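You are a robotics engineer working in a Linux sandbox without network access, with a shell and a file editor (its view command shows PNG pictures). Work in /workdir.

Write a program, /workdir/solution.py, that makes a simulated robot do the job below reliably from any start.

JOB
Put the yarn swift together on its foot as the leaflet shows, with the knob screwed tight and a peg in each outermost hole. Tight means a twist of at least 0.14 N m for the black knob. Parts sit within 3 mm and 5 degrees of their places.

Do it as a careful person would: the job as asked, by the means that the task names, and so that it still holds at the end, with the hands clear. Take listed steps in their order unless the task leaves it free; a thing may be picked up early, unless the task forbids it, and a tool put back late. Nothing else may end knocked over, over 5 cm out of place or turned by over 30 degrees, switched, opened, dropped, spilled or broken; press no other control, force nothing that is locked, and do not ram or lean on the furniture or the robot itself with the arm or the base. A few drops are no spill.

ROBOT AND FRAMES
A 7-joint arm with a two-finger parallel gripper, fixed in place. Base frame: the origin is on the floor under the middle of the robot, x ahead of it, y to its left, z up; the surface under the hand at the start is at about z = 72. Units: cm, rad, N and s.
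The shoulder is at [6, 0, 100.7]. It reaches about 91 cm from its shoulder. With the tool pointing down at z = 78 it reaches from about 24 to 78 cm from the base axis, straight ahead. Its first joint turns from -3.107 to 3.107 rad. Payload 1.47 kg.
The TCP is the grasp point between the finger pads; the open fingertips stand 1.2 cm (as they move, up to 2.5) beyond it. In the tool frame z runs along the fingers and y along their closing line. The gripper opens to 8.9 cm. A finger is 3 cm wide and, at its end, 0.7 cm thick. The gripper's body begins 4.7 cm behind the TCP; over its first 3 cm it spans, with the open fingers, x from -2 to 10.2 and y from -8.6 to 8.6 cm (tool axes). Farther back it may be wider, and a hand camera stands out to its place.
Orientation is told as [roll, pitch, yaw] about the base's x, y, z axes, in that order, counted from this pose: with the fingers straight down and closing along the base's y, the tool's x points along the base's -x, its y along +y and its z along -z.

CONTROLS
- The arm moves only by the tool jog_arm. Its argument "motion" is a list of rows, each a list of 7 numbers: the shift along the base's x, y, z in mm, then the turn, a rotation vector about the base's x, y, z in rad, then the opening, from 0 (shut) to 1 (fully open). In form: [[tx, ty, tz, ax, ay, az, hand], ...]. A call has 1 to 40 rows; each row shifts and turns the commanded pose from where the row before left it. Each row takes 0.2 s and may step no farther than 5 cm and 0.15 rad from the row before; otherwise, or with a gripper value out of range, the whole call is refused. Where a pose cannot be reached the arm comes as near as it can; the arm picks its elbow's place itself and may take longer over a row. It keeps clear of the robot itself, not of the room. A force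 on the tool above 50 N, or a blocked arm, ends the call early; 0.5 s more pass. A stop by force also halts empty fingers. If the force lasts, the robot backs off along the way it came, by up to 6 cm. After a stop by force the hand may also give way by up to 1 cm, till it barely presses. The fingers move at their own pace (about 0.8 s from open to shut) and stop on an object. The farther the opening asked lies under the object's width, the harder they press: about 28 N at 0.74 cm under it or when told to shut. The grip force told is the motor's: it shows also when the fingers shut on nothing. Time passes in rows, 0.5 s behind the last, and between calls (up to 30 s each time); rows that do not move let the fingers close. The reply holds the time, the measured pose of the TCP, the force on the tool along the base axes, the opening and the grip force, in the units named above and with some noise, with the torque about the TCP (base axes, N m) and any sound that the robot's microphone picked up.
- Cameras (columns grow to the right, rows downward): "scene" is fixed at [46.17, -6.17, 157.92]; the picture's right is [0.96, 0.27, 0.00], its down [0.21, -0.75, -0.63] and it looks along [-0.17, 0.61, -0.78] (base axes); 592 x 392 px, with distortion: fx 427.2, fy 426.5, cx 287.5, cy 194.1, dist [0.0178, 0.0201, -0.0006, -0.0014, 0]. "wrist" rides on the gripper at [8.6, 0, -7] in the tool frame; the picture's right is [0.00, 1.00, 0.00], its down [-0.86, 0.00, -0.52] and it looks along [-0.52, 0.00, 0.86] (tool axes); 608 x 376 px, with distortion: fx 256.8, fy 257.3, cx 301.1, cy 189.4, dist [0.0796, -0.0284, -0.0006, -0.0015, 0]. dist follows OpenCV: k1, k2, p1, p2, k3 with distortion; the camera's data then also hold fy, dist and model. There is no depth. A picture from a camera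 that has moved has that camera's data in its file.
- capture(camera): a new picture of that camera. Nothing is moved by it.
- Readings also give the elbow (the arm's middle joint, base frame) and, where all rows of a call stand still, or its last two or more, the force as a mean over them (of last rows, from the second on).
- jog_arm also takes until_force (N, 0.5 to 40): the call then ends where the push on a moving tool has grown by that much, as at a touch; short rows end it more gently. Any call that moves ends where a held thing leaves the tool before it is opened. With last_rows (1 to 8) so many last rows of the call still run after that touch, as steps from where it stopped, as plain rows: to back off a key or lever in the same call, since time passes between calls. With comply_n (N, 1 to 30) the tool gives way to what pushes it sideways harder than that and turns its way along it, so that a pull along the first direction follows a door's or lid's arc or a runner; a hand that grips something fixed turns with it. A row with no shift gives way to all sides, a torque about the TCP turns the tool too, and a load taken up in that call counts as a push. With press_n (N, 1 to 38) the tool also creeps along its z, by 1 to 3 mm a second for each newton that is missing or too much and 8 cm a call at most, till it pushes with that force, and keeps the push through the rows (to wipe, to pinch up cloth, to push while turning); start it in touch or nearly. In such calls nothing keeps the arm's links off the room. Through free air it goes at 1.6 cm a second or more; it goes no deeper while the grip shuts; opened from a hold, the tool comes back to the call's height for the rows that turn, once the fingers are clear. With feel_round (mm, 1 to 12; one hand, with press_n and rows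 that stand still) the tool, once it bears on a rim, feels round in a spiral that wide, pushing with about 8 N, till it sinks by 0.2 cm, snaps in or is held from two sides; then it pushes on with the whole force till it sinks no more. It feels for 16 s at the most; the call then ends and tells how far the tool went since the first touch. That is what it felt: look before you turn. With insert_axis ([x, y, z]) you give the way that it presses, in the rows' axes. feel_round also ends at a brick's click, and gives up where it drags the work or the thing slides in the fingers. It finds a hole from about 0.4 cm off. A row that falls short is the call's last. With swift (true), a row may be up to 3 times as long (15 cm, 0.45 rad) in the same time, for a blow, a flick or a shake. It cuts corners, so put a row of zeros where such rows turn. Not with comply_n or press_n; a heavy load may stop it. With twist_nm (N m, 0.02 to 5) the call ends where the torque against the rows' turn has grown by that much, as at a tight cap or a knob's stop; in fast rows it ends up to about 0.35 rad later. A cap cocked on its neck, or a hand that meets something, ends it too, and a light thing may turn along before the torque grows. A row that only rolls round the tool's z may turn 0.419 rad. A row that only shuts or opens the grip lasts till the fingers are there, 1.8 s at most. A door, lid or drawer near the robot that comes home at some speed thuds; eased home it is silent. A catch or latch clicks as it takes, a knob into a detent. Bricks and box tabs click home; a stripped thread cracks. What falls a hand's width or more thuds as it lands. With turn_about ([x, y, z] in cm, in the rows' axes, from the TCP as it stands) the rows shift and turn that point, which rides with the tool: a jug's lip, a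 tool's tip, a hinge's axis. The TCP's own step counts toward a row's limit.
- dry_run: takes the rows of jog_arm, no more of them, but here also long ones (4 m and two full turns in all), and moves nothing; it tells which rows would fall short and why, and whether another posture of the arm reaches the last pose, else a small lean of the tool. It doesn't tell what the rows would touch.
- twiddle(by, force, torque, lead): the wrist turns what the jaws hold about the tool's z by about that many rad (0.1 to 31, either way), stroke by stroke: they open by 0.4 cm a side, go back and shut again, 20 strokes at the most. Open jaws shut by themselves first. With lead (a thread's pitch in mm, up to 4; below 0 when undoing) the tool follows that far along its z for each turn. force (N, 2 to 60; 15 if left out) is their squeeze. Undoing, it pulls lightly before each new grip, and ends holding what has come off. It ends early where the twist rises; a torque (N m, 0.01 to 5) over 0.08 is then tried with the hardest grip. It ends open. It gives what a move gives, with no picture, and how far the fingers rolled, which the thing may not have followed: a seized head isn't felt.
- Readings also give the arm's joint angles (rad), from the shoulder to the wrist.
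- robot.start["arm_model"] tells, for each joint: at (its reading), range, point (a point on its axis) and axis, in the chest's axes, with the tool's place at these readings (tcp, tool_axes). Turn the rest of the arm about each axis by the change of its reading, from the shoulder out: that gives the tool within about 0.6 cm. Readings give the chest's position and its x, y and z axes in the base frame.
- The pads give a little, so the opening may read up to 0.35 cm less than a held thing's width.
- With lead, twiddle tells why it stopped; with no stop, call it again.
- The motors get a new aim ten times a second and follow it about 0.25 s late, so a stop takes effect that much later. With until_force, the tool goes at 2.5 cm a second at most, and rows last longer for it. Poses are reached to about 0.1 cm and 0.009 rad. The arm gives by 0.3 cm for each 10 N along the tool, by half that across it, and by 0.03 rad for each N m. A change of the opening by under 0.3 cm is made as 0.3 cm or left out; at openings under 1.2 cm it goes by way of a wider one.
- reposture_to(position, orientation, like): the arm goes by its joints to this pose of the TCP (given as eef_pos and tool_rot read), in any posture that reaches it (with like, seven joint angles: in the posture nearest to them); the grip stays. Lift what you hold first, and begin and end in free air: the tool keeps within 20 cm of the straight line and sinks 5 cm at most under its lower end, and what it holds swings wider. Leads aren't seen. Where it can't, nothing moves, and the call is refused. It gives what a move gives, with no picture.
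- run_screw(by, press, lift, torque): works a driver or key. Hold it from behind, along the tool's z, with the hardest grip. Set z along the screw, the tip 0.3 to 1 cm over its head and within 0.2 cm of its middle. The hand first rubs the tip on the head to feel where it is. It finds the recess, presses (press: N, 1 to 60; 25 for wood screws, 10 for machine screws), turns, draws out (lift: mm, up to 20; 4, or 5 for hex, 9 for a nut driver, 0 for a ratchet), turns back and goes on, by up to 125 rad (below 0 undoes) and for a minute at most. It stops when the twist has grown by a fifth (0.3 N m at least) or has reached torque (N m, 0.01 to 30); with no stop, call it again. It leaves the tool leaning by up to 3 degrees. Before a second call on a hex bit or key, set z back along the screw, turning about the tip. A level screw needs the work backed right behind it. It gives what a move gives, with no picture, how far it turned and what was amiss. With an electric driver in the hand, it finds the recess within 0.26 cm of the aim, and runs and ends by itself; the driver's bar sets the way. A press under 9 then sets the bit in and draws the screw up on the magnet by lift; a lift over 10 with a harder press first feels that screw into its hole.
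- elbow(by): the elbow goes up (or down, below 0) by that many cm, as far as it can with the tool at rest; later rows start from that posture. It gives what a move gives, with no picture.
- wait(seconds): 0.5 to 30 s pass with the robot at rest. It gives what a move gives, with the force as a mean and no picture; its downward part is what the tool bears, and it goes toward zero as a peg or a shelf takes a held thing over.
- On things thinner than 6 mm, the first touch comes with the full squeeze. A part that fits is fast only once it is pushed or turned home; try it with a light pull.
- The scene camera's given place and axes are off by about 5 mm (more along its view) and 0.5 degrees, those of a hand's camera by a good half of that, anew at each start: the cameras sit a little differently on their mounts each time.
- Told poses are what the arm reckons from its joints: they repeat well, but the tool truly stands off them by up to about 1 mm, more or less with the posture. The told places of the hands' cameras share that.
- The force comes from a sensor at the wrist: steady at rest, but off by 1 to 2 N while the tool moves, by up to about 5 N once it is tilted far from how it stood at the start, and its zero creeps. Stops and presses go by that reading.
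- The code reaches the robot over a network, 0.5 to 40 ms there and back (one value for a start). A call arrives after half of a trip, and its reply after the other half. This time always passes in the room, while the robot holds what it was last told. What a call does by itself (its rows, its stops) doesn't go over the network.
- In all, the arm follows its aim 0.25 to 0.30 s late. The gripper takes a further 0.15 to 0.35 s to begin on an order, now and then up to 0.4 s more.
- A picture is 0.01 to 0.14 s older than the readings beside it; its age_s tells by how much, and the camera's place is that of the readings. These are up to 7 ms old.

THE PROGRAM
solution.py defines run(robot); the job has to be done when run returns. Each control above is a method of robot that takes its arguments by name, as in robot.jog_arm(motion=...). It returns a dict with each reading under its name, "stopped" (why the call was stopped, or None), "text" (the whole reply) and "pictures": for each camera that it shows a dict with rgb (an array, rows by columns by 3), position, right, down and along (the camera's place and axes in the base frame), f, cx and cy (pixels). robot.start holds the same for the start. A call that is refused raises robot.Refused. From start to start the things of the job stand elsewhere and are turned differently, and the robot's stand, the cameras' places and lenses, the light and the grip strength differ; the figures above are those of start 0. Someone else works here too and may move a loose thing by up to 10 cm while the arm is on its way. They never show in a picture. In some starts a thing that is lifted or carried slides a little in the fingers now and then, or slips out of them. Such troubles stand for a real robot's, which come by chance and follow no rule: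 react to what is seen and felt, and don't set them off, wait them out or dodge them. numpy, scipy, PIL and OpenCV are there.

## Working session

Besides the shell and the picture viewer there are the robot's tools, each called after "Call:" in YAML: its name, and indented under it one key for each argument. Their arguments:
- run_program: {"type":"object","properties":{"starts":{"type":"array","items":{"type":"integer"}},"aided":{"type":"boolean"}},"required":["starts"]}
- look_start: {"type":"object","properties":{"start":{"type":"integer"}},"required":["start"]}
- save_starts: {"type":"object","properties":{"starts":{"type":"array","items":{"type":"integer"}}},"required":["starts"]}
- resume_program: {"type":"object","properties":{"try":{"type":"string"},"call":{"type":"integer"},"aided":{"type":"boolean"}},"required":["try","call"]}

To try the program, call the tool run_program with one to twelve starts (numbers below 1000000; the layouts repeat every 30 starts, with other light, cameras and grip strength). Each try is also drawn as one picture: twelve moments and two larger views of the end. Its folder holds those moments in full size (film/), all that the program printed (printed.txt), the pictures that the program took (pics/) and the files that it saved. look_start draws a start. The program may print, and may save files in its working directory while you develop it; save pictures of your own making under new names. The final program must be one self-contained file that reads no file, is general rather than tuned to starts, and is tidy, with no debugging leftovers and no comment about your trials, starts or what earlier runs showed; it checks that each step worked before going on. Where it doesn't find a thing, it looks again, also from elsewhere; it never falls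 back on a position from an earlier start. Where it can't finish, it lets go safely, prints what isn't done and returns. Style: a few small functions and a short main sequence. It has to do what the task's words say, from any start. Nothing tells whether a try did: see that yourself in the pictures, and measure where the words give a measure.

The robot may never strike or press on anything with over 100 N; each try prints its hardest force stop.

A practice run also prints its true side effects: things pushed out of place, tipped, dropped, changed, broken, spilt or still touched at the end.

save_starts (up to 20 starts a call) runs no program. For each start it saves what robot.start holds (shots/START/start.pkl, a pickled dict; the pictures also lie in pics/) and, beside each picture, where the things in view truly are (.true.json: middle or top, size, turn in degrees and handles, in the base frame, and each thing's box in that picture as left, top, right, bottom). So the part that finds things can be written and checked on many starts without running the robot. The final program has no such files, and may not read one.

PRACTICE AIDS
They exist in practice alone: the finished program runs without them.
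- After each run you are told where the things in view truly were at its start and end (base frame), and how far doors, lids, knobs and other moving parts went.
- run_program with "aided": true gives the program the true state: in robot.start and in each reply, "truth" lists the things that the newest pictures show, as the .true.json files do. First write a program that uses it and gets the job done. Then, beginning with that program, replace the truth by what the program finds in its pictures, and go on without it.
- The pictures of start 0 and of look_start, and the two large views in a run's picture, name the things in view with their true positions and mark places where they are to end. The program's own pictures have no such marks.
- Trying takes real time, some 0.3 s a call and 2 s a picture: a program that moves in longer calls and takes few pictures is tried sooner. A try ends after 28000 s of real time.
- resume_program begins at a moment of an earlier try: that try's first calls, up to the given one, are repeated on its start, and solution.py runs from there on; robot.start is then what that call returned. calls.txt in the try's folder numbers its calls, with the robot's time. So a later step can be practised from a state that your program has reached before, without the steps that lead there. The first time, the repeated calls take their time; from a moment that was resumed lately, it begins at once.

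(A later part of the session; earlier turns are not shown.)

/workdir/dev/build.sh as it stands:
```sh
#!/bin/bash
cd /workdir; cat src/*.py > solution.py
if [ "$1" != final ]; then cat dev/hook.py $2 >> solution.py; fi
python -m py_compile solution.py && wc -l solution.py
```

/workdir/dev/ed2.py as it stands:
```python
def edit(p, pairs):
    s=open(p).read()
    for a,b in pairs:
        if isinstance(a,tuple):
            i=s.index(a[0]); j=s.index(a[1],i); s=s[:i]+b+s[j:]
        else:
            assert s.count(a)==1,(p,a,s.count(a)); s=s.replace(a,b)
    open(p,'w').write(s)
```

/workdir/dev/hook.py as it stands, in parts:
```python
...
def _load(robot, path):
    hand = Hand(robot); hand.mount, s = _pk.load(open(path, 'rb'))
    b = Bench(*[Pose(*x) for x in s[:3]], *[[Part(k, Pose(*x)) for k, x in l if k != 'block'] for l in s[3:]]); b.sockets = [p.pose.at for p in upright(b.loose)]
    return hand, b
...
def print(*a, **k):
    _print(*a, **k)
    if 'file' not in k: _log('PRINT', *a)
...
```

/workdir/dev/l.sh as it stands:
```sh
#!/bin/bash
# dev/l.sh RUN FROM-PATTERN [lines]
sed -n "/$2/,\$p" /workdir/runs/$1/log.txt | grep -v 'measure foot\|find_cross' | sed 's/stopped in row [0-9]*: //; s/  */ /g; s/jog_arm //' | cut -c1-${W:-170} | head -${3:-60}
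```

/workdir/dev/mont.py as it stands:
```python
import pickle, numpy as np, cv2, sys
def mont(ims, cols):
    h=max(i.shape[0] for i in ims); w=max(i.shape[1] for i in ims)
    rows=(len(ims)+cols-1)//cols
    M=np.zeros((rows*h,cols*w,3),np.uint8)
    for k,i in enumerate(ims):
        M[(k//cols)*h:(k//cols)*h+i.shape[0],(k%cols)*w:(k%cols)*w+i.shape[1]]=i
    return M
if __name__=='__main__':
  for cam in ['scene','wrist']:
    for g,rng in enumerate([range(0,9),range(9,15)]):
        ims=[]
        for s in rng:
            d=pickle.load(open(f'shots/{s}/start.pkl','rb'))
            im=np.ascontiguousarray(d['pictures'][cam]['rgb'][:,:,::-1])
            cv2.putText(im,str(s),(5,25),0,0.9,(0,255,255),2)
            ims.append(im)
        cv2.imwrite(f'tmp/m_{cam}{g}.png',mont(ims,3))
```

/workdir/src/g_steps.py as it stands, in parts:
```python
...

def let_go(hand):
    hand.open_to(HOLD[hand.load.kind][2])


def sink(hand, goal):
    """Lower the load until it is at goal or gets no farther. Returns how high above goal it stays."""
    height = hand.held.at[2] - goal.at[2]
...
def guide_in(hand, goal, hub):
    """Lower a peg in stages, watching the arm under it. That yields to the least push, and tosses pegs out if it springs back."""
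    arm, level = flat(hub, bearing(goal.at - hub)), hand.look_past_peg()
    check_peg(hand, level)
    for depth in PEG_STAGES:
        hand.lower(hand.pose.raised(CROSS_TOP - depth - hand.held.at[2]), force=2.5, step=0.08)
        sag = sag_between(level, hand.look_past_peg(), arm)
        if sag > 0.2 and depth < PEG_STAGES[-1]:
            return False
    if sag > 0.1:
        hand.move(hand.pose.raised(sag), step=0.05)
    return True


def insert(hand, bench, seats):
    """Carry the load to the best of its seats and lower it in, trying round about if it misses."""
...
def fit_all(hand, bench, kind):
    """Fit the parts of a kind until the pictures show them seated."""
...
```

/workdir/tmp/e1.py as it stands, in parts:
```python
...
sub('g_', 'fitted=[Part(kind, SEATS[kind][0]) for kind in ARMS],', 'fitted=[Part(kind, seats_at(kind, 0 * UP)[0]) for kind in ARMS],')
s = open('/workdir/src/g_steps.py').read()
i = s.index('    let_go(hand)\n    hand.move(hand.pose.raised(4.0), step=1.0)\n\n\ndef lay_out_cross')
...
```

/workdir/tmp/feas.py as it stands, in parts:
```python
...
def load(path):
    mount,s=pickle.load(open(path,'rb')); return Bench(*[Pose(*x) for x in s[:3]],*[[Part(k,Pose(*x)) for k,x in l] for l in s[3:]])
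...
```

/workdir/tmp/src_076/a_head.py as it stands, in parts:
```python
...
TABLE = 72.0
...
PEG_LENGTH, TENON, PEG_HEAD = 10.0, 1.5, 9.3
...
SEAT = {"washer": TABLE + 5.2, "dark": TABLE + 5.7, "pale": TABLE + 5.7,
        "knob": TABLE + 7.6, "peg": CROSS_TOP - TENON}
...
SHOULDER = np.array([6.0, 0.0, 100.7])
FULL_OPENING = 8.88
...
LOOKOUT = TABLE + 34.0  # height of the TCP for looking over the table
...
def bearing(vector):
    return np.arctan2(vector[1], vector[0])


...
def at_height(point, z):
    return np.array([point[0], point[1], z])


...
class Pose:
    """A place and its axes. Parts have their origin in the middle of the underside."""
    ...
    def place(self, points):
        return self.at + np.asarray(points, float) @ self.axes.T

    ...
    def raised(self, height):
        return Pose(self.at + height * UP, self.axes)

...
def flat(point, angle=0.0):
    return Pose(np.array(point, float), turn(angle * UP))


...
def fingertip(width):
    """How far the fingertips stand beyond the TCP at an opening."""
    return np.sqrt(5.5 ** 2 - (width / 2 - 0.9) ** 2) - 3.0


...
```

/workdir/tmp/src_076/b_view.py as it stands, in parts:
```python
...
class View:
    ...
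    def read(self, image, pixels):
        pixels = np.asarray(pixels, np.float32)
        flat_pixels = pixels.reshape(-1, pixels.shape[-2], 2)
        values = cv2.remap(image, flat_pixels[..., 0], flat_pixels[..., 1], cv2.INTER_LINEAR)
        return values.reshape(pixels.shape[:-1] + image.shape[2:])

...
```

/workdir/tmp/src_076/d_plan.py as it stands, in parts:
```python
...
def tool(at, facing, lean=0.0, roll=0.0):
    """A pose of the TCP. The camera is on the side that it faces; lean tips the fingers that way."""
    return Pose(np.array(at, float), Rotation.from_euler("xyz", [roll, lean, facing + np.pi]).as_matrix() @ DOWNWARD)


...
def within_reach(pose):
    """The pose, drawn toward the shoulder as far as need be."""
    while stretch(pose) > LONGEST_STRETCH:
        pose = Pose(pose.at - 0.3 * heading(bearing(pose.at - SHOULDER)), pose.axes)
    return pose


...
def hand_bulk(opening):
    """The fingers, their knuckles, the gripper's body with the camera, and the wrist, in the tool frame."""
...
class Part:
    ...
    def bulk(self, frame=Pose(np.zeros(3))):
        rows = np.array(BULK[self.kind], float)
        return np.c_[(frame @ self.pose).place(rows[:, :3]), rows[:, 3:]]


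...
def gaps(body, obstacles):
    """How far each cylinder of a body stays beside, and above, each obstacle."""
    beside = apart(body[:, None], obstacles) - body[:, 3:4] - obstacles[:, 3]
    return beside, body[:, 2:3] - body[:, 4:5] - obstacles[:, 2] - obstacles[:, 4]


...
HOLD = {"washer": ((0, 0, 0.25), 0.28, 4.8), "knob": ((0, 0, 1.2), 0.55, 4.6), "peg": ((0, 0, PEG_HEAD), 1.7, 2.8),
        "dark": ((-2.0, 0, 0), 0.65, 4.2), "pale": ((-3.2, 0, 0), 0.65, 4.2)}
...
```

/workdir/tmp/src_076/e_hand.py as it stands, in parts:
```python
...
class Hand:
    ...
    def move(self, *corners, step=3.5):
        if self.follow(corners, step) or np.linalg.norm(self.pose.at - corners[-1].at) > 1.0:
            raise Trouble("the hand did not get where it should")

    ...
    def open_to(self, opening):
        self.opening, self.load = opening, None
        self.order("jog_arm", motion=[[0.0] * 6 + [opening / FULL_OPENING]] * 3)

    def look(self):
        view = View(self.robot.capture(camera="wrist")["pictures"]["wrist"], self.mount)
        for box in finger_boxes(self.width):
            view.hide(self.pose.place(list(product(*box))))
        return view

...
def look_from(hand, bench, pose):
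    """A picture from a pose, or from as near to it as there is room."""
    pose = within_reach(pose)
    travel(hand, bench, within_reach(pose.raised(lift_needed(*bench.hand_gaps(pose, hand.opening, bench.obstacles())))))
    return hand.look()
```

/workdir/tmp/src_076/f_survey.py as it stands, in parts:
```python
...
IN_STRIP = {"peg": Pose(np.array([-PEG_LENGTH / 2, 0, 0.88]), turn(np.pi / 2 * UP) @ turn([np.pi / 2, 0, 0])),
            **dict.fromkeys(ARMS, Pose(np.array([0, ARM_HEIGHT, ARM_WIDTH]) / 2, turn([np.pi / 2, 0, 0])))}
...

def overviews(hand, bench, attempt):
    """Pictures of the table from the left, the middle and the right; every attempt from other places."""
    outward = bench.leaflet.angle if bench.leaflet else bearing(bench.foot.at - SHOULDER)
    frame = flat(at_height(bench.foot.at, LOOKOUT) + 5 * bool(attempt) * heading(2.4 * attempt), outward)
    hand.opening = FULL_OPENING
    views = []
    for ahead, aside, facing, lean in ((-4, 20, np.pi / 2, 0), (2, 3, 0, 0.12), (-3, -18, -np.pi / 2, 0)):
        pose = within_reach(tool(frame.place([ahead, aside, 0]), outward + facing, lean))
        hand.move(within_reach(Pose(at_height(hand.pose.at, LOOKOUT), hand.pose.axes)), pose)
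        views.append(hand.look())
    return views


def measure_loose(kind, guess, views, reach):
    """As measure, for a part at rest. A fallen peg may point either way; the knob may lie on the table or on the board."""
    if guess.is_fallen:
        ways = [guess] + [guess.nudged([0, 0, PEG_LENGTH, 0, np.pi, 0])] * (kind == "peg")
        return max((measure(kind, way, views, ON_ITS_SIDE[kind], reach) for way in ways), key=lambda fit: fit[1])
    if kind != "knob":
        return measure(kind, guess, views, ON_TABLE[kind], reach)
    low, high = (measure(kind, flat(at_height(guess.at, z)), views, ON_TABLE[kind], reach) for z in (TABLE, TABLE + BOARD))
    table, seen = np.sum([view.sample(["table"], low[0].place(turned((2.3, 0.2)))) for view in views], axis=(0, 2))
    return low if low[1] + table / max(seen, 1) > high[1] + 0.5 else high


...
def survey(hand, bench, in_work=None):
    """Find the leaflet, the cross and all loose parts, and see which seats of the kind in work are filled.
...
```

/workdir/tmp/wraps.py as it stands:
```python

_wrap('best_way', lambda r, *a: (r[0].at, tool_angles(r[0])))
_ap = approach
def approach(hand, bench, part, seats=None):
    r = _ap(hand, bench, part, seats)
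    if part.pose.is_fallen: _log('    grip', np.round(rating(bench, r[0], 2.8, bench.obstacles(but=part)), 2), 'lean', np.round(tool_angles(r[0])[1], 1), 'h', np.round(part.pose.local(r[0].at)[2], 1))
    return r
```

```bash
cd /workdir
python - <<'E'
import sys; sys.path.insert(0,'dev')
from ed2 import edit
edit('src/g_steps.py', [('''def let_go(hand):
    hand.open_to(HOLD[hand.load.kind][2])
''','''def let_go(hand):
    """Slacken the grip first, so that the load settles between the pads and does not bounce."""
    opening = HOLD[hand.load.kind][2]
    hand.open_to(hand.width - 0.1)
    hand.open_to(opening)
'''), ('    if sag > 0.1:\n','    if sag > 0.25:\n')])
E
W=170 dev/l.sh 076_start186 'STATE knob' 70 | grep -v 'is_seated'; grep -n 'STATE\|best_cross\|sight knob' runs/076_start186/log.txt | cut -c1-120
```

```text
STATE knob 94
pick knob
 [96] pic 30 [32.4, 31.75, 85.04] [-0.005, 0.395, -1.744]
 [98] pic 31 [46.16, 29.11, 85.07] [0.002, 0.403, -1.747]
 measure knob [39.37 31.13 72. ] ang 0.0 tilt 0.0 moved [ 0.01 -0.02 0. ] share 0.74 views 2 | err [-0.13 -0.07 0. ] truetilt 0
 measure knob [39.43 31.17 72.4 ] ang 0.0 tilt 0.0 moved [0.08 0.02 0. ] share 0.57 views 2 | err [-0.07 -0.03 0.4 ] truetilt 0
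 [100] pic 32 [39.25, 30.44, 79.53] [0.002, 0.402, -1.747]
 measure knob [39.37 31.13 72. ] ang 0.0 tilt 0.0 moved [0. 0. 0.] share 0.00 views 1 | err [-6.53 -0.37 0. ] truetilt 0
PRINT the knob has moved; looking again
survey knob
 [103] pic 33 [20.26, 51.21, 105.97] [-0.001, 0.002, -0.737]
 [105] pic 34 [36.81, 44.21, 106.01] [-0.004, 0.115, -2.312]
 [107] pic 35 [48.92, 26.41, 106.0] [0.003, 0.002, 2.403]
 measure cross [37.78 40.69 77.7 ] ang 134.7 tilt 0.0 moved [0.06 0.05 0. ] share 0.81 views 3 | err [-0.02 -0.01 0. ] truetilt 0
 measure knob [37.77 40.68 79.79] ang 134.7 tilt 0.1 moved [-0.01 -0.01 0.19] share 0.07 views 3 | err [-8.13 9.18 7.79] truetilt 0
 sight knob
 sight peg [53.8 34.03 72.5 ] [-0.1 0.03 0. ] ; [56.05 37.1 72.5 ] [-0.05 0. 0. ] ; [56.89 31.8 72.5 ] [-0.01 -0. 0. ] ; [59.12 34.87 72.5 ] [-0.08 -0.03 0. ] ;
 [109] pic 36 [16.52, 54.84, 106.0] [-0.004, -0.003, -0.742]
 [111] pic 37 [33.23, 47.52, 106.01] [0.003, 0.124, -2.311]
 [113] pic 38 [45.21, 29.7, 106.01] [-0.003, -0.003, 2.403]
 measure cross [37.8 40.69 77.7 ] ang 134.7 tilt 0.0 moved [0.05 0.06 0. ] share 0.81 views 3 | err [-0. -0.01 0. ] truetilt 0
 measure knob [37.8 40.68 79.94] ang 134.7 tilt 0.0 moved [ 0. -0.01 0.34] share 0.08 views 3 | err [-8.1 9.18 7.94] truetilt 0
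 sight knob
 sight peg [53.84 34.06 72.5 ] [-0.06 0.06 0. ] ; [56.08 37.11 72.5 ] [-0.02 0.01 0. ] ; [56.88 31.8 72.5 ] [-0.02 -0. 0. ] ; [59.13 34.89 72.5 ] [-0.07 -0.01 0. ] ;
 [115] pic 39 [20.64, 46.19, 105.96] [0.007, 0.0, -0.747]
 [117] pic 40 [37.31, 39.21, 106.02] [-0.002, 0.122, -2.309]
 [119] pic 41 [49.4, 21.48, 106.0] [0.002, 0.0, 2.4]
 measure cross [37.78 40.69 77.7 ] ang 134.7 tilt 0.0 moved [0.04 0.06 0. ] share 0.79 views 3 | err [-0.02 -0.01 0. ] truetilt 0
 measure knob [37.77 40.67 79.87] ang 134.7 tilt 0.1 moved [-0.01 -0.02 0.27] share 0.08 views 3 | err [-8.13 9.17 7.87] truetilt 0
 sight knob
 sight peg [53.78 34.08 72.5 ] [-0.12 0.08 0. ] ; [56.03 37.14 72.5 ] [-0.07 0.04 0. ] ; [56.85 31.85 72.5 ] [-0.05 0.05 0. ] ; [59.1 34.89 72.5 ] [-0.1 -0.01 0. ] ;
 [121] pic 42 [23.2, 55.22, 106.01] [0.0, -0.002, -0.739]
 [123] pic 43 [39.88, 48.11, 105.95] [0.0, 0.124, -2.307]
 [125] pic 44 [52.01, 30.4, 106.04] [0.004, 0.0, 2.4]
 measure cross [37.77 40.72 77.7 ] ang 134.7 tilt 0.0 moved [0.06 0.05 0. ] share 0.82 views 3 | err [-0.03 0.02 0. ] truetilt 0
 measure knob [37.77 40.71 79.86] ang 134.7 tilt 0.0 moved [-0. -0.01 0.26] share 0.07 views 3 | err [-8.13 9.21 7.86] truetilt 0
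 sight knob
 sight peg [56.04 37.11 72.5 ] [-0.06 0.01 0. ] ; [53.81 34.06 72.5 ] [-0.09 0.06 0. ] ; [56.89 31.82 72.5 ] [-0.01 0.02 0. ] ; [59.11 34.91 72.5 ] [-0.09 0.01 0. ] ;
PRINT Not done: knob, peg (not found: knob)
real 241 cpu 33 calls 125 pics 45
18:    sight knob [39.4  31.15 72.  ]  [-0.1  -0.05  0.  ] ;
20:STATE washer 19
44:    sight knob [39.36 31.12 72.  ]  [-0.14 -0.08  0.  ] ;
46:    best_cross [1.03 1.96]
47:    best_cross [0.96 2.36]
48:STATE dark 41
77:    sight knob [39.38 31.14 72.  ]  [-0.12 -0.06  0.  ] ;
79:STATE pale 70
105:    sight knob [39.36 31.15 72.  ]  [-0.14 -0.05  0.  ] ;
107:STATE knob 94
125:    sight knob
135:    sight knob
145:    sight knob
155:    sight knob
```

```bash
cd /workdir && python - <<'E'
import sys; sys.path.insert(0,'dev')
from ed2 import edit
edit('src/f_survey.py', [(('def overviews(','def measure_loose('), '''def overviews(hand, bench, attempt):
    """Pictures of the table from left, middle and right. Later attempts look from other sides and lower, under the cross."""
    outward = (bench.leaflet.angle if bench.leaflet else bearing(bench.foot.at - SHOULDER)) + (0.0, 0.7, -0.7, 0.3)[attempt]
    frame = flat(at_height(bench.foot.at, LOOKOUT), outward)
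    hand.opening = FULL_OPENING
    views = []
    for ahead, aside, facing, lean in ((-4, 20, np.pi / 2, 0), (2, 3, 0, 0.12), (-3, -18, -np.pi / 2, 0)):
        pose = within_reach(tool(frame.place([ahead, aside, 0]), outward + facing, lean))
        hand.move(within_reach(Pose(at_height(hand.pose.at, LOOKOUT), hand.pose.axes)), pose)
        views.append(look_from(hand, bench, pose.raised(-11)) if attempt in (1, 2) and bench.cross and aside != 3 else hand.look())
    return views


''')])
E
cp runs/076_start186/state_knob.pkl tmp/st.pkl
cat > tmp/x.py <<'E'
def _run(robot):
    hand, bench = _load(robot, '/workdir/tmp/st.pkl')
    survey(hand, bench, 'knob')
    try: fit_all(hand, bench, 'knob')
    except Stuck as s: print(s)
E
dev/build.sh dev tmp/x.py; cat dev/lib.py
```

```text
1541 solution.py
import glob, pickle, time, sys
exec(''.join(open(f).read() for f in sorted(glob.glob('/workdir/src/*.py'))))
sys.path.insert(0,'/workdir/dev')
from mont import mont
np.set_printoptions(suppress=True,linewidth=220,precision=2)
def tool_of(l): return Pose(np.array(l['eef_pos']),Rotation.from_euler('xyz',l['tool_rot']).as_matrix()@np.diag([-1.,1,-1]))
def mkview(r,l,mount=np.zeros(6),leaf=None):
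    v=View(r['pictures']['wrist'],mount)
    for b in finger_boxes(l['gripper_width']): v.hide(tool_of(l).place(list(product(*b))))
    if leaf is not None: v.hide(leaflet_corners(leaf))
    return v
def rundir(a): return sorted(glob.glob(f'/workdir/runs/{a}*'))[-1] if not a.startswith('runs') else a
def pics(run):
    P=pickle.load(open(rundir(run)+'/pics.pkl','rb'))
    for p in P: p['pic']['rgb']=cv2.imdecode(p['pic']['rgb'],1)
    return P
def pv(p,leaf=None): return mkview({'pictures':{'wrist':p['pic']}},p['reading'],p['mount'],leaf)
def held(p): return tool_of(p['reading'])@Pose(*p['load'][1:])
def bgr(p,name='',draw=None):
    im=np.ascontiguousarray(p['pic']['rgb'][:,:,::-1])
    if draw: draw(im)
    im=np.ascontiguousarray(im[::-1,::-1]); cv2.putText(im,str(name),(5,366),0,0.6,(0,255,255),1); return im
Pose.tilt = property(lambda s: np.arccos(np.clip(s.axes[2, 2], -1, 1)))
```

Call:
resume_program:
  try: "076_start186"
  call: 101
  aided: true

```text
start 186: the program ran to its end; ended at 548 s after 58 calls; force stops 0; side effects: none; picture: runs/084_start186/film.png
truly, at the start (base frame, cm): brass washer middle [47.7, 22.3, 73.4], turned -36.0 degrees; dark swift arm middle [25.3, 56.4, 72.9], turned -45.0 degrees; pale swift arm middle [23.8, 64.3, 72.9], turned -42.0 degrees; swift peg middle [59.2, 34.9, 77.5], turned -36.0 degrees; swift peg middle [56.1, 37.1, 77.5], turned -36.0 degrees; swift peg middle [56.9, 31.8, 77.5], turned -36.0 degrees; swift peg middle [53.9, 34.0, 77.5], turned -36.0 degrees; black knob middle [39.5, 31.2, 73.0], turned -159.0 degrees
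truly, at the end (base frame, cm): dark swift arm middle [37.8, 40.6, 78.6], turned 7.0 degrees; pale swift arm middle [37.8, 40.6, 78.6], turned -85.0 degrees; swift peg middle [59.2, 34.9, 77.5], turned -36.0 degrees; swift peg middle [56.1, 37.1, 77.5], turned -36.0 degrees; swift peg middle [56.9, 31.8, 77.5], turned -36.0 degrees; swift peg middle [53.9, 34.0, 77.5], turned -36.0 degrees; black knob middle [37.8, 40.7, 80.6], turned -119.0 degrees; peg board middle [50.3, 26.0, 73.0], turned -36.0 degrees; leaflet middle [60.3, 56.5, 85.3], turned -42.0 degrees
```

```bash
cd /workdir && W=150 dev/l.sh 084_start186 'survey' 70 | grep -v 'is_seated\|sight peg'
```

```text
survey knob
 [2] pic 0 [20.25, 51.26, 106.04] [0.002, 0.0, -0.74]
 [4] pic 1 [36.74, 44.25, 105.95] [-0.007, 0.119, -2.309]
 [6] pic 2 [48.93, 26.28, 106.04] [0.004, -0.004, 2.4]
 measure cross [37.77 40.71 77.7 ] ang 134.7 tilt 0.0 moved [0.06 0.05 0. ] share 0.80 views 3 | err [-0.03 0.01 0. ] truetilt 0
 measure knob [37.77 40.7 79.89] ang 134.7 tilt 0.0 moved [-0. -0.01 0.29] share 0.08 views 3 | err [-8.13 9.2 7.89] truetilt 0
 sight knob
 [9] pic 3 [17.52, 37.46, 94.96] [0.0, 0.002, -0.042]
 [11] pic 4 [34.83, 42.76, 106.0] [0.002, 0.12, -1.604]
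 [14] pic 5 [55.52, 36.97, 95.04] [-0.003, 0.0, 3.1]
 measure cross [37.8 40.7 77.7] ang 134.7 tilt 0.0 moved [0.04 0.06 0. ] share 0.81 views 3 | err [-0. -0. 0.] truetilt 0
 measure knob [37.78 40.73 79.97] ang 134.7 tilt 0.1 moved [-0.02 0.03 0.37] share 0.08 views 3 | err [-8.12 9.23 7.97] truetilt 0
 sight knob [45.85 31.46 72. ] [-0.05 -0.04 0. ] ;
STATE knob 14
 [16] t=291.5 [46.9, 49.63, 80.68] F [0.4, 0.3, -0.6] w 4.17 
 [17] t=300.0 [50.41, 41.86, 80.62] F [0.0, 0.7, -0.9] w 4.17 
 [18] t=301.6 [50.41, 41.0, 80.58] F [0.5, 0.4, -0.7] w 4.17 
 swing_cross 94.7488671603161
survey knob
 [21] pic 6 [20.24, 51.19, 106.01] [0.004, 0.0, -0.745]
 [23] pic 7 [36.75, 44.22, 105.98] [-0.007, 0.119, -2.313]
 [25] pic 8 [48.92, 26.28, 106.05] [0.004, 0.0, 2.409]
 measure cross [37.75 40.65 77.7 ] ang 96.6 tilt 0.0 moved [ 0.01 -0.04 0. ] share 0.53 views 3 | err [-0.05 0.05 0. ] truetilt 0
 measure knob [37.75 40.65 79.79] ang 96.6 tilt 0.0 moved [-0.01 -0. 0.19] share 0.06 views 3 | err [-8.15 9.15 7.79] truetilt 0
 sight knob [45.81 31.44 72. ] [-0.09 -0.06 0. ] ;
pick knob
 [27] pic 9 [40.19, 27.0, 85.03] [-0.002, 0.602, -1.052]
 [29] pic 10 [52.39, 33.99, 85.43] [-0.002, 0.602, -1.044]
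 measure knob [45.87 31.39 72. ] ang 0.0 tilt 0.0 moved [ 0.07 -0.04 0. ] share 0.79 views 2 | err [-0.03 -0.11 0. ] truetilt 0
 measure knob [45.85 31.41 72.4 ] ang 0.0 tilt 0.0 moved [ 0.05 -0.03 0. ] share 0.87 views 2 | err [-0.05 -0.09 0.4 ] truetilt 0
 [31] pic 11 [45.1, 31.32, 79.59] [0.001, 0.398, -2.969]
 measure knob [45.81 31.46 72. ] ang 0.0 tilt 0.0 moved [-0.06 0.06 0. ] share 0.75 views 1 | err [-0.09 -0.04 0. ] truetilt 0
 [32] t=344.3 [45.02, 31.27, 75.16] F [0.6, 0.6, -0.7] w 4.65 
insert
 [36] pic 12 [37.24, 39.99, 85.31] [-0.004, 0.4, -2.152]
 measure knob [37.62 40.74 82.17] ang -123.2 tilt 0.2 moved [-0.09 0.02 0.02] share 0.99 views 1 | err [-0.08 0.04 -0.03] truetilt 0
 measure knob [37.62 40.74 82.17] ang -123.2 tilt 0.2 moved [-0.09 0.02 0.02] share 0.99 views 1 | err [-0.08 0.04 -0.03] truetilt 0
 measure cross [37.74 40.61 77.7 ] ang 94.9 tilt 0.0 moved [ 0. -0.06 0. ] share 0.49 views 1 | err [-0.06 0.01 0. ] truetilt 0
 sight_seat [37.74 40.61 79.6 ] shift [0. 0. 0.]
 [39] t=356.4 [37.3, 39.9, 83.51] F [0.6, 0.2, -0.2] w 3.11 TOUCH 
 [40] t=357.4 [37.3, 39.9, 83.51] F [0.7, 0.2, -0.2] w 3.11 TOUCH 
 [41] t=358.4 [37.3, 39.9, 83.51] F [0.7, 0.1, -0.1] w 3.11 TOUCH 
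 [42] t=359.7 [37.31, 39.9, 83.51] F [0.4, 0.7, -0.4] w 3.11 TOUCH 
 [43] t=361.0 [37.3, 39.91, 83.51] F [1.2, 0.2, -0.2] w 3.11 TOUCH 
 let_go knob [37.72 40.64 80.37] F [1.1, 0.1, -0.4]
tighten
 [49] twiddle t=425.3 [37.84, 40.65, 83.14] F [1.0, 0.5, -0.4] w 4.72 14.992 
 [50] twiddle t=489.7 [37.84, 40.64, 82.92] F [0.7, 1.1, -0.8] w 4.69 14.992 
 [51] twiddle t=529.3 [37.84, 40.69, 82.77] F [0.6, 0.8, -0.6] w 4.55 the twist at the wrist rose to the torque asked for 7.138 
survey knob
 [54] pic 13 [20.19, 51.25, 106.0] [0.003, -0.002, -0.745]
 [56] pic 14 [36.86, 44.23, 106.05] [-0.002, 0.12, -2.314]
 [58] pic 15 [48.85, 26.31, 105.94] [0.0, 0.003, 2.405]
 measure cross [37.76 40.64 77.7 ] ang 96.6 tilt 0.0 moved [ 0.02 -0.04 0. ] share 0.53 views 3 | err [-0.04 0.04 0. ] truetilt 0
 measure knob [37.75 40.63 79.62] ang 96.6 tilt 0.0 moved [-0.01 -0.01 0.02] share 0.98 views 3 | err [-0.05 -0.07 0.02] truetilt 0
real 210 cpu 13 calls 58 pics 16
```

```bash
cd /workdir; cat > tmp/af.py <<'E'
import sys; sys.path.insert(0,'dev')
from lib import *
foot=flat([0,0,TABLE]); 
peg=Part('peg',flat([7.0,0,TABLE],np.pi/2)@IN_STRIP['peg'])
print(peg.pose.at, peg.pose.axes[:,2])
fb=np.array([(0,0,TABLE+top/2,r,top/2) for r,top in ((6.22,1.2),(6.1,1.45),(5,1.9),(3.2,3),(2.1,5.2),(1.55,9.6))])
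def room(pose,op,ob):
    rows=hand_bulk(op); body=np.c_[pose.place(rows[:,:3]),rows[:,3:]]
    return np.maximum(*gaps(body,ob)).min()
crosses=[np.vstack([Part('dark',flat([0,0,SEAT['dark']],a+k*np.pi/2)).bulk() for k in (0,1)]) for a in np.radians(np.arange(0,90,5))]
for name,h,w,sgn in (('head',PEG_HEAD,1.6,1),('tenon',0.7,.86,-1)):
  for lean in (0.0,0.3,0.6,0.8,1.0,1.2):
    out=[]
    for yaw in (0,0.2,0.4):
      for roll in (0,0.15):
        p=peg.pose.place([0,0,h]); facing=-sgn*np.pi/2-sgn*yaw
        ax=tool(p,facing,lean,roll).axes
        if ax[0,2]>tool(p,facing,lean,0).axes[0,2]: ax=tool(p,facing,lean,-roll).axes
        op=w+0.6
        # lowest corner .2 over table; gripped point .35 inside the end face
        best=None
        corner=p+ax[:,2]*.35
        t=(corner[2]-(TABLE+.2+ (op/2+.7)*np.sin(roll)))/max(np.sin(lean),1e-3)
        tips=corner+ax[:,0]*np.sign(ax[2,0] or 1)*max(1.5-t,0) if lean else corner-ax[:,0]*np.sign(ax[1,0]*-sgn)*1.1
        pose=Pose(tips-fingertip(op)*ax[:,2],ax)
        out.append(f'{room(pose,op,fb):5.2f}/{max(room(pose,op,c) for c in crosses):5.2f}')
    print(name,lean,*out)
E
python tmp/af.py
```

```text
[ 7.   -5.   72.88] [0. 1. 0.]
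head 0.0  0.42/-0.18  0.43/-0.46 -0.39/-0.20  0.62/-0.46 -1.73/-0.22 -0.54/-0.46
head 0.3 -0.23/-0.36 -0.21/-0.11 -0.26/-0.03 -0.24/ 0.05 -0.23/-0.02 -0.24/-0.01
head 0.6  0.00/-0.43  0.10/-0.10  0.00/ 0.00  0.20/ 0.26  0.03/ 0.48  0.20/ 0.62
head 0.8  0.06/-0.33  0.19/-0.03  0.11/ 0.17  0.32/ 0.55  0.23/ 0.70  0.41/ 0.96
head 1.0  0.17/-0.07  0.30/ 0.33  0.24/ 0.45  0.45/ 0.88  0.39/ 1.00  0.56/ 1.30
head 1.2  0.29/ 0.30  0.41/ 0.75  0.42/ 0.80  0.59/ 1.17  0.53/ 1.36  0.70/ 1.57
tenon 0.0  0.48/-0.18  0.73/-0.46 -0.39/-0.20  0.77/-0.46 -1.73/-0.22 -0.54/-0.46
tenon 0.3  0.02/-0.30 -0.10/-0.08 -0.10/-0.03 -0.12/ 0.19 -0.13/-0.01 -0.12/ 0.04
tenon 0.6  0.19/-0.43  0.24/-0.11  0.19/ 0.14  0.17/ 0.38  0.19/ 0.48  0.17/ 0.65
tenon 0.8  0.26/-0.31  0.35/ 0.13  0.25/ 0.33  0.32/ 0.65  0.30/ 0.82  0.36/ 1.01
tenon 1.0  0.42/-0.01  0.49/ 0.48  0.42/ 0.62  0.51/ 1.00  0.46/ 1.10  0.59/ 1.31
tenon 1.2  0.53/ 0.35  0.65/ 0.78  0.55/ 0.95  0.73/ 1.18  0.66/ 1.46  0.80/ 1.58
```

```bash
cd /workdir && cat > tmp/slips.py <<'E'
import glob,re,collections
seen={}; runs=set()
for f in sorted(glob.glob('runs/0[3-7]*/log.txt')):
    t=open(f).read()
    if 'STATE washer' not in t or 'DROPPED' in t: continue
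    s=f.split('start')[1].split('/')[0]; runs.add(s); kind=None; n=0
    for l in t.split('\n'):
        if l.startswith('pick '): kind=l.split()[1]; n+=1
        if 'held thing left' in l: seen.setdefault((s,kind),(f[5:8],n,re.search(r'row \d+',l)[0]))
print(len(runs), collections.Counter(k for s,k in seen)); print(seen)
E
python tmp/slips.py; dev/build.sh dev tmp/wraps.py
```

```text
89 Counter({'pale': 8, 'washer': 6, 'dark': 5, 'peg': 2, 'knob': 1})
{('1', 'pale'): ('033', 4, 'row 8'), ('11', 'washer'): ('033', 1, 'row 4'), ('13', 'pale'): ('033', 3, 'row 4'), ('14', 'washer'): ('035', 1, 'row 5'), ('14', 'pale'): ('035', 4, 'row 5'), ('35', 'washer'): ('035', 1, 'row 5'), ('30', 'pale'): ('039', 3, 'row 6'), ('41', 'washer'): ('039', 1, 'row 5'), ('43', 'pale'): ('039', 3, 'row 4'), ('36', 'dark'): ('046', 2, 'row 5'), ('94', 'dark'): ('051', 2, 'row 7'), ('120', 'dark'): ('053', 2, 'row 5'), ('131', 'dark'): ('053', 2, 'row 4'), ('150', 'dark'): ('057', 2, 'row 5'), ('152', 'pale'): ('057', 3, 'row 4'), ('156', 'knob'): ('057', 4, 'row 3'), ('156', 'peg'): ('062', 6, 'row 20'), ('182', 'washer'): ('062', 1, 'row 9'), ('183', 'washer'): ('062', 1, 'row 5'), ('193', 'pale'): ('076', 3, 'row 4'), ('217', 'pale'): ('076', 3, 'row 4'), ('217', 'peg'): ('076', 6, 'row 20')}
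1543 solution.py
```

Call:
run_program:
  starts: [240,242,243,244,245,246,247,248,249,250,251,252]
  aided: true

```text
start 240: the program ran to its end; ended at 686 s after 253 calls; force stops 0; side effects: none; picture: runs/085_start240/film.png
truly, at the start (base frame, cm): brass washer middle [39.5, 27.6, 73.4], turned -49.0 degrees; dark swift arm middle [20.6, 54.2, 72.9], turned -18.0 degrees; pale swift arm middle [19.4, 80.5, 72.9], turned -40.0 degrees; swift peg middle [53.5, 37.2, 77.5], turned -49.0 degrees; swift peg middle [51.0, 40.1, 77.5], turned -49.0 degrees; swift peg middle [50.6, 34.7, 77.5], turned -49.0 degrees; swift peg middle [48.1, 37.6, 77.5], turned -49.0 degrees; black knob middle [24.1, 33.7, 73.0], turned 82.0 degrees
truly, at the end (base frame, cm): dark swift arm middle [30.8, 47.7, 78.6], turned 15.0 degrees; pale swift arm middle [30.8, 47.8, 78.6], turned -75.0 degrees; swift peg middle [15.2, 43.5, 83.0], turned 87.0 degrees; swift peg middle [46.4, 52.1, 83.0], turned 17.0 degrees; swift peg middle [26.6, 63.4, 83.0], turned -122.0 degrees; swift peg middle [35.0, 32.1, 83.0], turned -74.0 degrees; black knob middle [30.8, 47.7, 80.6], turned 55.0 degrees; peg board middle [42.9, 30.5, 73.0], turned -49.0 degrees; leaflet middle [53.8, 63.0, 85.3], turned -43.0 degrees; light switch rocker middle [67.6, 64.7, 119.3], turned to 7.0 degrees (shut -7.0, open 7.0)
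truly, parts that move: light switch rocker turns from -7 (shut) to 7 (open) degrees: 7 at the start, 7 to 7 on the way, 7 at the end
The swift is put together.

start 242: the program ran to its end; ended at 704 s after 274 calls; force stops 0; side effects: none; picture: runs/085_start242/film.png
truly, at the start (base frame, cm): brass washer middle [48.3, 31.1, 73.4], turned -51.0 degrees; dark swift arm middle [22.7, 63.1, 72.9], turned -48.0 degrees; pale swift arm middle [19.6, 71.3, 72.9], turned -47.0 degrees; swift peg middle [62.5, 40.3, 77.5], turned -51.0 degrees; swift peg middle [60.1, 43.2, 77.5], turned -51.0 degrees; swift peg middle [59.6, 37.9, 77.5], turned -51.0 degrees; swift peg middle [57.2, 40.8, 77.5], turned -51.0 degrees; black knob middle [38.1, 60.8, 73.0], turned 179.0 degrees
truly, at the end (base frame, cm): dark swift arm middle [37.9, 47.7, 78.6], turned -68.0 degrees; pale swift arm middle [37.9, 47.7, 78.6], turned 23.0 degrees; swift peg middle [31.7, 62.7, 83.0], turned -109.0 degrees; swift peg middle [44.2, 32.7, 83.0], turned -68.0 degrees; swift peg middle [22.8, 41.5, 83.0], turned 103.0 degrees; swift peg middle [52.8, 53.9, 83.0], turned 2.0 degrees; black knob middle [37.8, 47.7, 80.6], turned -138.0 degrees; peg board middle [51.7, 33.9, 73.0], turned -51.0 degrees; leaflet middle [60.0, 63.3, 85.3], turned -42.0 degrees; light switch rocker middle [74.6, 64.7, 119.3], turned to 7.0 degrees (shut -7.0, open 7.0)
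truly, parts that move: light switch rocker turns from -7 (shut) to 7 (open) degrees: 7 at the start, 7 to 7 on the way, 7 at the end
The swift is put together.

start 243: the program ran to its end; ended at 680 s after 252 calls; force stops 0; side effects: none; picture: runs/085_start243/film.png
truly, at the start (base frame, cm): brass washer middle [56.1, 21.0, 73.4], turned -35.0 degrees; dark swift arm middle [41.2, 59.3, 72.9], turned -46.0 degrees; pale swift arm middle [30.3, 60.2, 72.9], turned -45.0 degrees; swift peg middle [67.5, 33.6, 77.5], turned -35.0 degrees; swift peg middle [64.4, 35.9, 77.5], turned -35.0 degrees; swift peg middle [65.3, 30.6, 77.5], turned -35.0 degrees; swift peg middle [62.2, 32.8, 77.5], turned -35.0 degrees; black knob middle [33.6, 36.2, 73.0], turned -106.0 degrees
truly, at the end (base frame, cm): dark swift arm middle [48.4, 37.1, 78.6], turned 30.0 degrees; pale swift arm middle [48.4, 37.1, 78.6], turned -60.0 degrees; swift peg middle [62.5, 45.1, 83.0], turned 6.0 degrees; swift peg middle [34.3, 29.0, 83.0], turned 106.0 degrees; swift peg middle [40.4, 51.2, 83.0], turned -16.0 degrees; swift peg middle [56.5, 23.0, 83.0], turned -47.0 degrees; black knob middle [48.4, 37.1, 80.6], turned -166.0 degrees; peg board middle [58.7, 24.7, 73.0], turned -35.0 degrees; leaflet middle [72.1, 52.7, 85.3], turned -45.0 degrees; light switch rocker middle [85.2, 54.1, 119.3], turned to 7.0 degrees (shut -7.0, open 7.0)
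truly, parts that move: light switch rocker turns from -7 (shut) to 7 (open) degrees: 7 at the start, 7 to 7 on the way, 7 at the end
The swift is put together.

start 244: the program ran to its end; ended at 789 s after 298 calls; force stops 0; side effects: none; picture: runs/085_start244/film.png
truly, at the start (base frame, cm): brass washer middle [42.9, 26.5, 73.4], turned -28.0 degrees; dark swift arm middle [27.5, 59.5, 72.9], turned -47.0 degrees; pale swift arm middle [21.4, 64.9, 72.9], turned -46.0 degrees; swift peg middle [52.4, 40.6, 77.5], turned -28.0 degrees; swift peg middle [49.1, 42.4, 77.5], turned -28.0 degrees; swift peg middle [50.7, 37.2, 77.5], turned -28.0 degrees; swift peg middle [47.3, 39.0, 77.5], turned -28.0 degrees; black knob middle [21.5, 33.9, 73.0], turned 177.0 degrees
truly, at the end (base frame, cm): dark swift arm middle [37.9, 40.6, 78.6], turned 45.0 degrees; pale swift arm middle [37.9, 40.7, 78.6], turned -45.0 degrees; swift peg middle [26.4, 29.2, 83.0], turned 68.0 degrees; swift peg middle [49.4, 52.1, 83.0], turned 88.0 degrees; swift peg middle [26.4, 52.2, 83.0], turned 37.0 degrees; swift peg middle [49.3, 29.2, 83.0], turned -21.0 degrees; black knob middle [37.8, 40.7, 80.6], turned 129.0 degrees; peg board middle [45.0, 30.5, 73.0], turned -28.0 degrees; leaflet middle [60.0, 56.5, 85.3], turned -42.0 degrees
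the peg has slid in the fingers; looking again
The swift is put together.

start 245: the program ran to its end; ended at 780 s after 290 calls; force stops 0; side effects: none; picture: runs/085_start245/film.png
truly, at the start (base frame, cm): brass washer middle [50.0, 30.3, 73.4], turned -52.0 degrees; dark swift arm middle [30.5, 63.8, 72.9], turned -48.0 degrees; pale swift arm middle [29.6, 73.3, 72.9], turned -46.0 degrees; swift peg middle [64.4, 39.3, 77.5], turned -52.0 degrees; swift peg middle [62.1, 42.3, 77.5], turned -52.0 degrees; swift peg middle [61.5, 36.9, 77.5], turned -52.0 degrees; swift peg middle [59.1, 39.9, 77.5], turned -52.0 degrees; black knob middle [29.7, 52.1, 73.0], turned -130.0 degrees; peg board middle [53.5, 33.1, 73.0], turned -52.0 degrees
truly, at the end (base frame, cm): dark swift arm middle [44.9, 47.7, 78.6], turned 8.0 degrees; pale swift arm middle [44.9, 47.8, 78.6], turned -82.0 degrees; swift peg middle [28.9, 45.6, 83.0], turned 75.0 degrees; swift peg middle [61.0, 50.0, 83.0], turned -14.0 degrees; swift peg middle [47.1, 31.7, 83.0], turned -73.0 degrees; swift peg middle [42.6, 63.8, 83.0], turned -35.0 degrees; black knob middle [44.9, 47.7, 80.6], turned -178.0 degrees; peg board middle [53.5, 33.1, 73.0], turned -52.0 degrees; leaflet middle [67.8, 63.5, 85.3], turned -45.0 degrees
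the hand did not get where it should; looking again
The swift is put together.

start 246: the program ran to its end; ended at 693 s after 260 calls; force stops 0; side effects: none; picture: runs/085_start246/film.png
truly, at the start (base frame, cm): brass washer middle [47.7, 22.3, 73.4], turned -36.0 degrees; dark swift arm middle [25.3, 56.4, 72.9], turned -45.0 degrees; pale swift arm middle [23.8, 64.3, 72.9], turned -42.0 degrees; swift peg middle [59.2, 34.9, 77.5], turned -36.0 degrees; swift peg middle [56.1, 37.1, 77.5], turned -36.0 degrees; swift peg middle [56.9, 31.8, 77.5], turned -36.0 degrees; swift peg middle [53.9, 34.0, 77.5], turned -36.0 degrees; black knob middle [39.5, 31.2, 73.0], turned -159.0 degrees
truly, at the end (base frame, cm): dark swift arm middle [37.9, 40.7, 78.6], turned 45.0 degrees; pale swift arm middle [37.9, 40.7, 78.6], turned -44.0 degrees; swift peg middle [26.3, 52.1, 83.0], turned 30.0 degrees; swift peg middle [49.4, 29.2, 83.0], turned -32.0 degrees; swift peg middle [26.6, 29.1, 83.0], turned 58.0 degrees; swift peg middle [49.3, 52.2, 83.0], turned 90.0 degrees; black knob middle [37.8, 40.7, 80.6], turned 176.0 degrees; peg board middle [50.3, 26.0, 73.0], turned -36.0 degrees; leaflet middle [60.3, 56.5, 85.3], turned -42.0 degrees
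The swift is put together.

start 247: the program ran to its end; ended at 695 s after 259 calls; force stops 0; side effects: none; picture: runs/085_start247/film.png
truly, at the start (base frame, cm): brass washer middle [39.5, 20.6, 73.4], turned -54.0 degrees; dark swift arm middle [23.5, 54.1, 72.9], turned -47.0 degrees; pale swift arm middle [16.8, 62.4, 72.9], turned -47.0 degrees; swift peg middle [54.3, 29.0, 77.5], turned -54.0 degrees; swift peg middle [52.1, 32.1, 77.5], turned -54.0 degrees; swift peg middle [51.2, 26.7, 77.5], turned -54.0 degrees; swift peg middle [49.0, 29.8, 77.5], turned -54.0 degrees; black knob middle [21.3, 35.2, 73.0], turned 165.0 degrees
truly, at the end (base frame, cm): dark swift arm middle [34.3, 37.1, 78.6], turned 37.0 degrees; pale swift arm middle [34.3, 37.1, 78.6], turned -53.0 degrees; swift peg middle [24.7, 50.1, 83.0], turned 24.0 degrees; swift peg middle [44.0, 24.1, 83.0], turned -46.0 degrees; swift peg middle [21.3, 27.5, 83.0], turned 44.0 degrees; swift peg middle [47.3, 46.8, 83.0], turned 82.0 degrees; black knob middle [34.3, 37.1, 80.6], turned 113.0 degrees; peg board middle [43.1, 23.3, 73.0], turned -54.0 degrees; leaflet middle [57.3, 52.9, 85.3], turned -46.0 degrees; light switch rocker middle [71.1, 54.1, 119.3], turned to 7.0 degrees (shut -7.0, open 7.0)
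truly, parts that move: light switch rocker turns from -7 (shut) to 7 (open) degrees: 7 at the start, 7 to 7 on the way, 7 at the end
The swift is put together.

start 248: the program ran to its end; ended at 703 s after 266 calls; force stops 0; side effects: none; picture: runs/085_start248/film.png
truly, at the start (base frame, cm): brass washer middle [50.9, 26.5, 73.4], turned -47.0 degrees; dark swift arm middle [32.3, 43.2, 72.9], turned -156.0 degrees; pale swift arm middle [22.2, 63.7, 72.9], turned -44.0 degrees; swift peg middle [64.5, 36.7, 77.5], turned -47.0 degrees; swift peg middle [61.9, 39.5, 77.5], turned -47.0 degrees; swift peg middle [61.7, 34.1, 77.5], turned -47.0 degrees; swift peg middle [59.1, 36.9, 77.5], turned -47.0 degrees; black knob middle [46.3, 18.4, 73.4], turned -5.0 degrees; peg board middle [54.2, 29.6, 73.0], turned -47.0 degrees; leaflet middle [62.4, 59.7, 85.3], turned -48.0 degrees
truly, at the end (base frame, cm): dark swift arm middle [41.4, 44.2, 78.6], turned 24.0 degrees; pale swift arm middle [41.4, 44.3, 78.6], turned -66.0 degrees; swift peg middle [26.6, 37.7, 83.0], turned 98.0 degrees; swift peg middle [56.2, 50.9, 83.0], turned 9.0 degrees; swift peg middle [47.9, 29.4, 83.0], turned -54.0 degrees; swift peg middle [34.8, 59.0, 83.0], turned -112.0 degrees; black knob middle [41.4, 44.2, 80.6], turned 30.0 degrees; peg board middle [54.2, 29.6, 73.0], turned -47.0 degrees; leaflet middle [62.4, 59.7, 85.3], turned -48.0 degrees
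The swift is put together.

start 249: the program ran to its end; ended at 875 s after 331 calls; force stops 0; side effects: none; picture: runs/085_start249/film.png
truly, at the start (base frame, cm): brass washer middle [37.9, 22.7, 73.4], turned -52.0 degrees; dark swift arm middle [17.9, 56.6, 72.9], turned -46.0 degrees; pale swift arm middle [21.8, 71.6, 72.9], turned 125.0 degrees; swift peg middle [52.4, 31.6, 77.5], turned -52.0 degrees; swift peg middle [50.1, 34.6, 77.5], turned -52.0 degrees; swift peg middle [49.4, 29.3, 77.5], turned -52.0 degrees; swift peg middle [47.1, 32.3, 77.5], turned -52.0 degrees; black knob middle [35.2, 50.1, 73.0], turned 72.0 degrees; peg board middle [41.5, 25.5, 73.0], turned -52.0 degrees; light switch rocker middle [67.6, 57.7, 119.3], turned to 7.0 degrees (shut -7.0, open 7.0); leaflet middle [53.2, 57.3, 85.3], turned -46.0 degrees
truly, at the end (base frame, cm): dark swift arm middle [30.8, 40.7, 78.6], turned 7.0 degrees; pale swift arm middle [30.8, 40.7, 78.6], turned 97.0 degrees; swift peg middle [46.9, 42.7, 83.0], turned 16.0 degrees; swift peg middle [14.7, 38.7, 83.0], turned -65.0 degrees; swift peg middle [32.9, 24.6, 83.0], turned -75.0 degrees; swift peg middle [28.7, 56.8, 83.0], turned -36.0 degrees; black knob middle [30.8, 40.7, 80.6], turned 111.0 degrees; peg board middle [41.5, 25.5, 73.0], turned -52.0 degrees; leaflet middle [53.2, 57.3, 85.3], turned -46.0 degrees; light switch rocker middle [67.6, 57.7, 119.3], turned to 7.0 degrees (shut -7.0, open 7.0)
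truly, parts that move: light switch rocker turns from -7 (shut) to 7 (open) degrees: 7 at the start, 7 to 7 on the way, 7 at the end
the peg has slid in the fingers; looking again
the peg has slid in the fingers; looking again
The swift is put together.

start 250: the program ran to its end; ended at 871 s after 337 calls; force stops 0; side effects: none; picture: runs/085_start250/film.png
truly, at the start (base frame, cm): brass washer middle [58.9, 16.4, 73.4], turned -42.0 degrees; dark swift arm middle [36.4, 55.1, 72.9], turned -43.0 degrees; pale swift arm middle [29.4, 60.1, 72.9], turned -53.0 degrees; swift peg middle [71.6, 27.6, 77.5], turned -42.0 degrees; swift peg middle [68.8, 30.2, 77.5], turned -42.0 degrees; swift peg middle [69.1, 24.8, 77.5], turned -42.0 degrees; swift peg middle [66.3, 27.4, 77.5], turned -42.0 degrees; black knob middle [54.9, 44.6, 73.0], turned 6.0 degrees; peg board middle [61.9, 19.8, 73.0], turned -42.0 degrees
truly, at the end (base frame, cm): dark swift arm middle [48.5, 37.1, 78.6], turned -3.0 degrees; pale swift arm middle [48.5, 37.1, 78.6], turned -94.0 degrees; swift peg middle [32.3, 38.3, 83.0], turned 76.0 degrees; swift peg middle [64.7, 36.0, 83.0], turned 14.0 degrees; swift peg middle [47.6, 20.9, 83.0], turned -76.0 degrees; swift peg middle [49.4, 53.3, 83.0], turned -48.0 degrees; black knob middle [48.4, 37.1, 80.6], turned -24.0 degrees; peg board middle [61.9, 19.8, 73.0], turned -42.0 degrees; leaflet middle [70.9, 53.4, 85.3], turned -47.0 degrees
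the knob has moved; looking again
The swift is put together.

start 251: the program ran to its end; ended at 718 s after 268 calls; force stops 0; side effects: none; picture: runs/085_start251/film.png
truly, at the start (base frame, cm): brass washer middle [39.2, 28.6, 73.4], turned -46.0 degrees; dark swift arm middle [21.6, 65.2, 72.9], turned -46.0 degrees; pale swift arm middle [18.8, 71.3, 72.9], turned -47.0 degrees; swift peg middle [52.8, 38.9, 77.5], turned -46.0 degrees; swift peg middle [50.1, 41.6, 77.5], turned -46.0 degrees; swift peg middle [50.0, 36.3, 77.5], turned -46.0 degrees; swift peg middle [47.4, 39.0, 77.5], turned -46.0 degrees; black knob middle [27.8, 58.4, 73.0], turned -156.0 degrees
truly, at the end (base frame, cm): dark swift arm middle [34.3, 44.2, 78.6], turned 46.0 degrees; pale swift arm middle [34.4, 44.2, 78.6], turned -43.0 degrees; swift peg middle [22.7, 55.4, 83.0], turned 39.0 degrees; swift peg middle [46.0, 32.9, 83.0], turned -39.0 degrees; swift peg middle [45.5, 56.0, 83.0], turned 81.0 degrees; swift peg middle [23.2, 32.4, 83.0], turned 52.0 degrees; black knob middle [34.3, 44.2, 80.6], turned -161.0 degrees; peg board middle [42.5, 31.7, 73.0], turned -46.0 degrees; leaflet middle [57.1, 59.2, 85.3], turned -45.0 degrees; light switch rocker middle [71.1, 61.2, 119.3], turned to 7.0 degrees (shut -7.0, open 7.0)
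truly, parts that move: light switch rocker turns from -7 (shut) to 7 (open) degrees: 7 at the start, 7 to 7 on the way, 7 at the end
a part slipped out of the fingers; looking again
The swift is put together.

start 252: the program ran to its end; ended at 721 s after 272 calls; force stops 0; side effects: none; picture: runs/085_start252/film.png
truly, at the start (base frame, cm): brass washer middle [44.4, 31.4, 73.4], turned -56.0 degrees; dark swift arm middle [27.9, 68.3, 72.9], turned -46.0 degrees; pale swift arm middle [29.6, 80.0, 72.9], turned 130.0 degrees; swift peg middle [59.5, 39.2, 77.5], turned -56.0 degrees; swift peg middle [57.4, 42.3, 77.5], turned -56.0 degrees; swift peg middle [56.4, 37.1, 77.5], turned -56.0 degrees; swift peg middle [54.2, 40.2, 77.5], turned -56.0 degrees; black knob middle [49.0, 34.4, 73.4], turned 39.0 degrees; peg board middle [48.1, 33.9, 73.0], turned -56.0 degrees; leaflet middle [59.5, 60.6, 85.3], turned -46.0 degrees
truly, at the end (base frame, cm): dark swift arm middle [37.8, 47.7, 78.6], turned 7.0 degrees; pale swift arm middle [37.8, 47.8, 78.6], turned 96.0 degrees; swift peg middle [53.9, 49.5, 83.0], turned -1.0 degrees; swift peg middle [21.7, 46.1, 83.0], turned -60.0 degrees; swift peg middle [35.9, 63.8, 83.0], turned -89.0 degrees; swift peg middle [39.7, 31.6, 83.0], turned -92.0 degrees; black knob middle [37.8, 47.7, 80.6], turned 66.0 degrees; peg board middle [48.1, 34.1, 73.0], turned -57.0 degrees; leaflet middle [59.5, 60.6, 85.3], turned -46.0 degrees
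The swift is put together.
```

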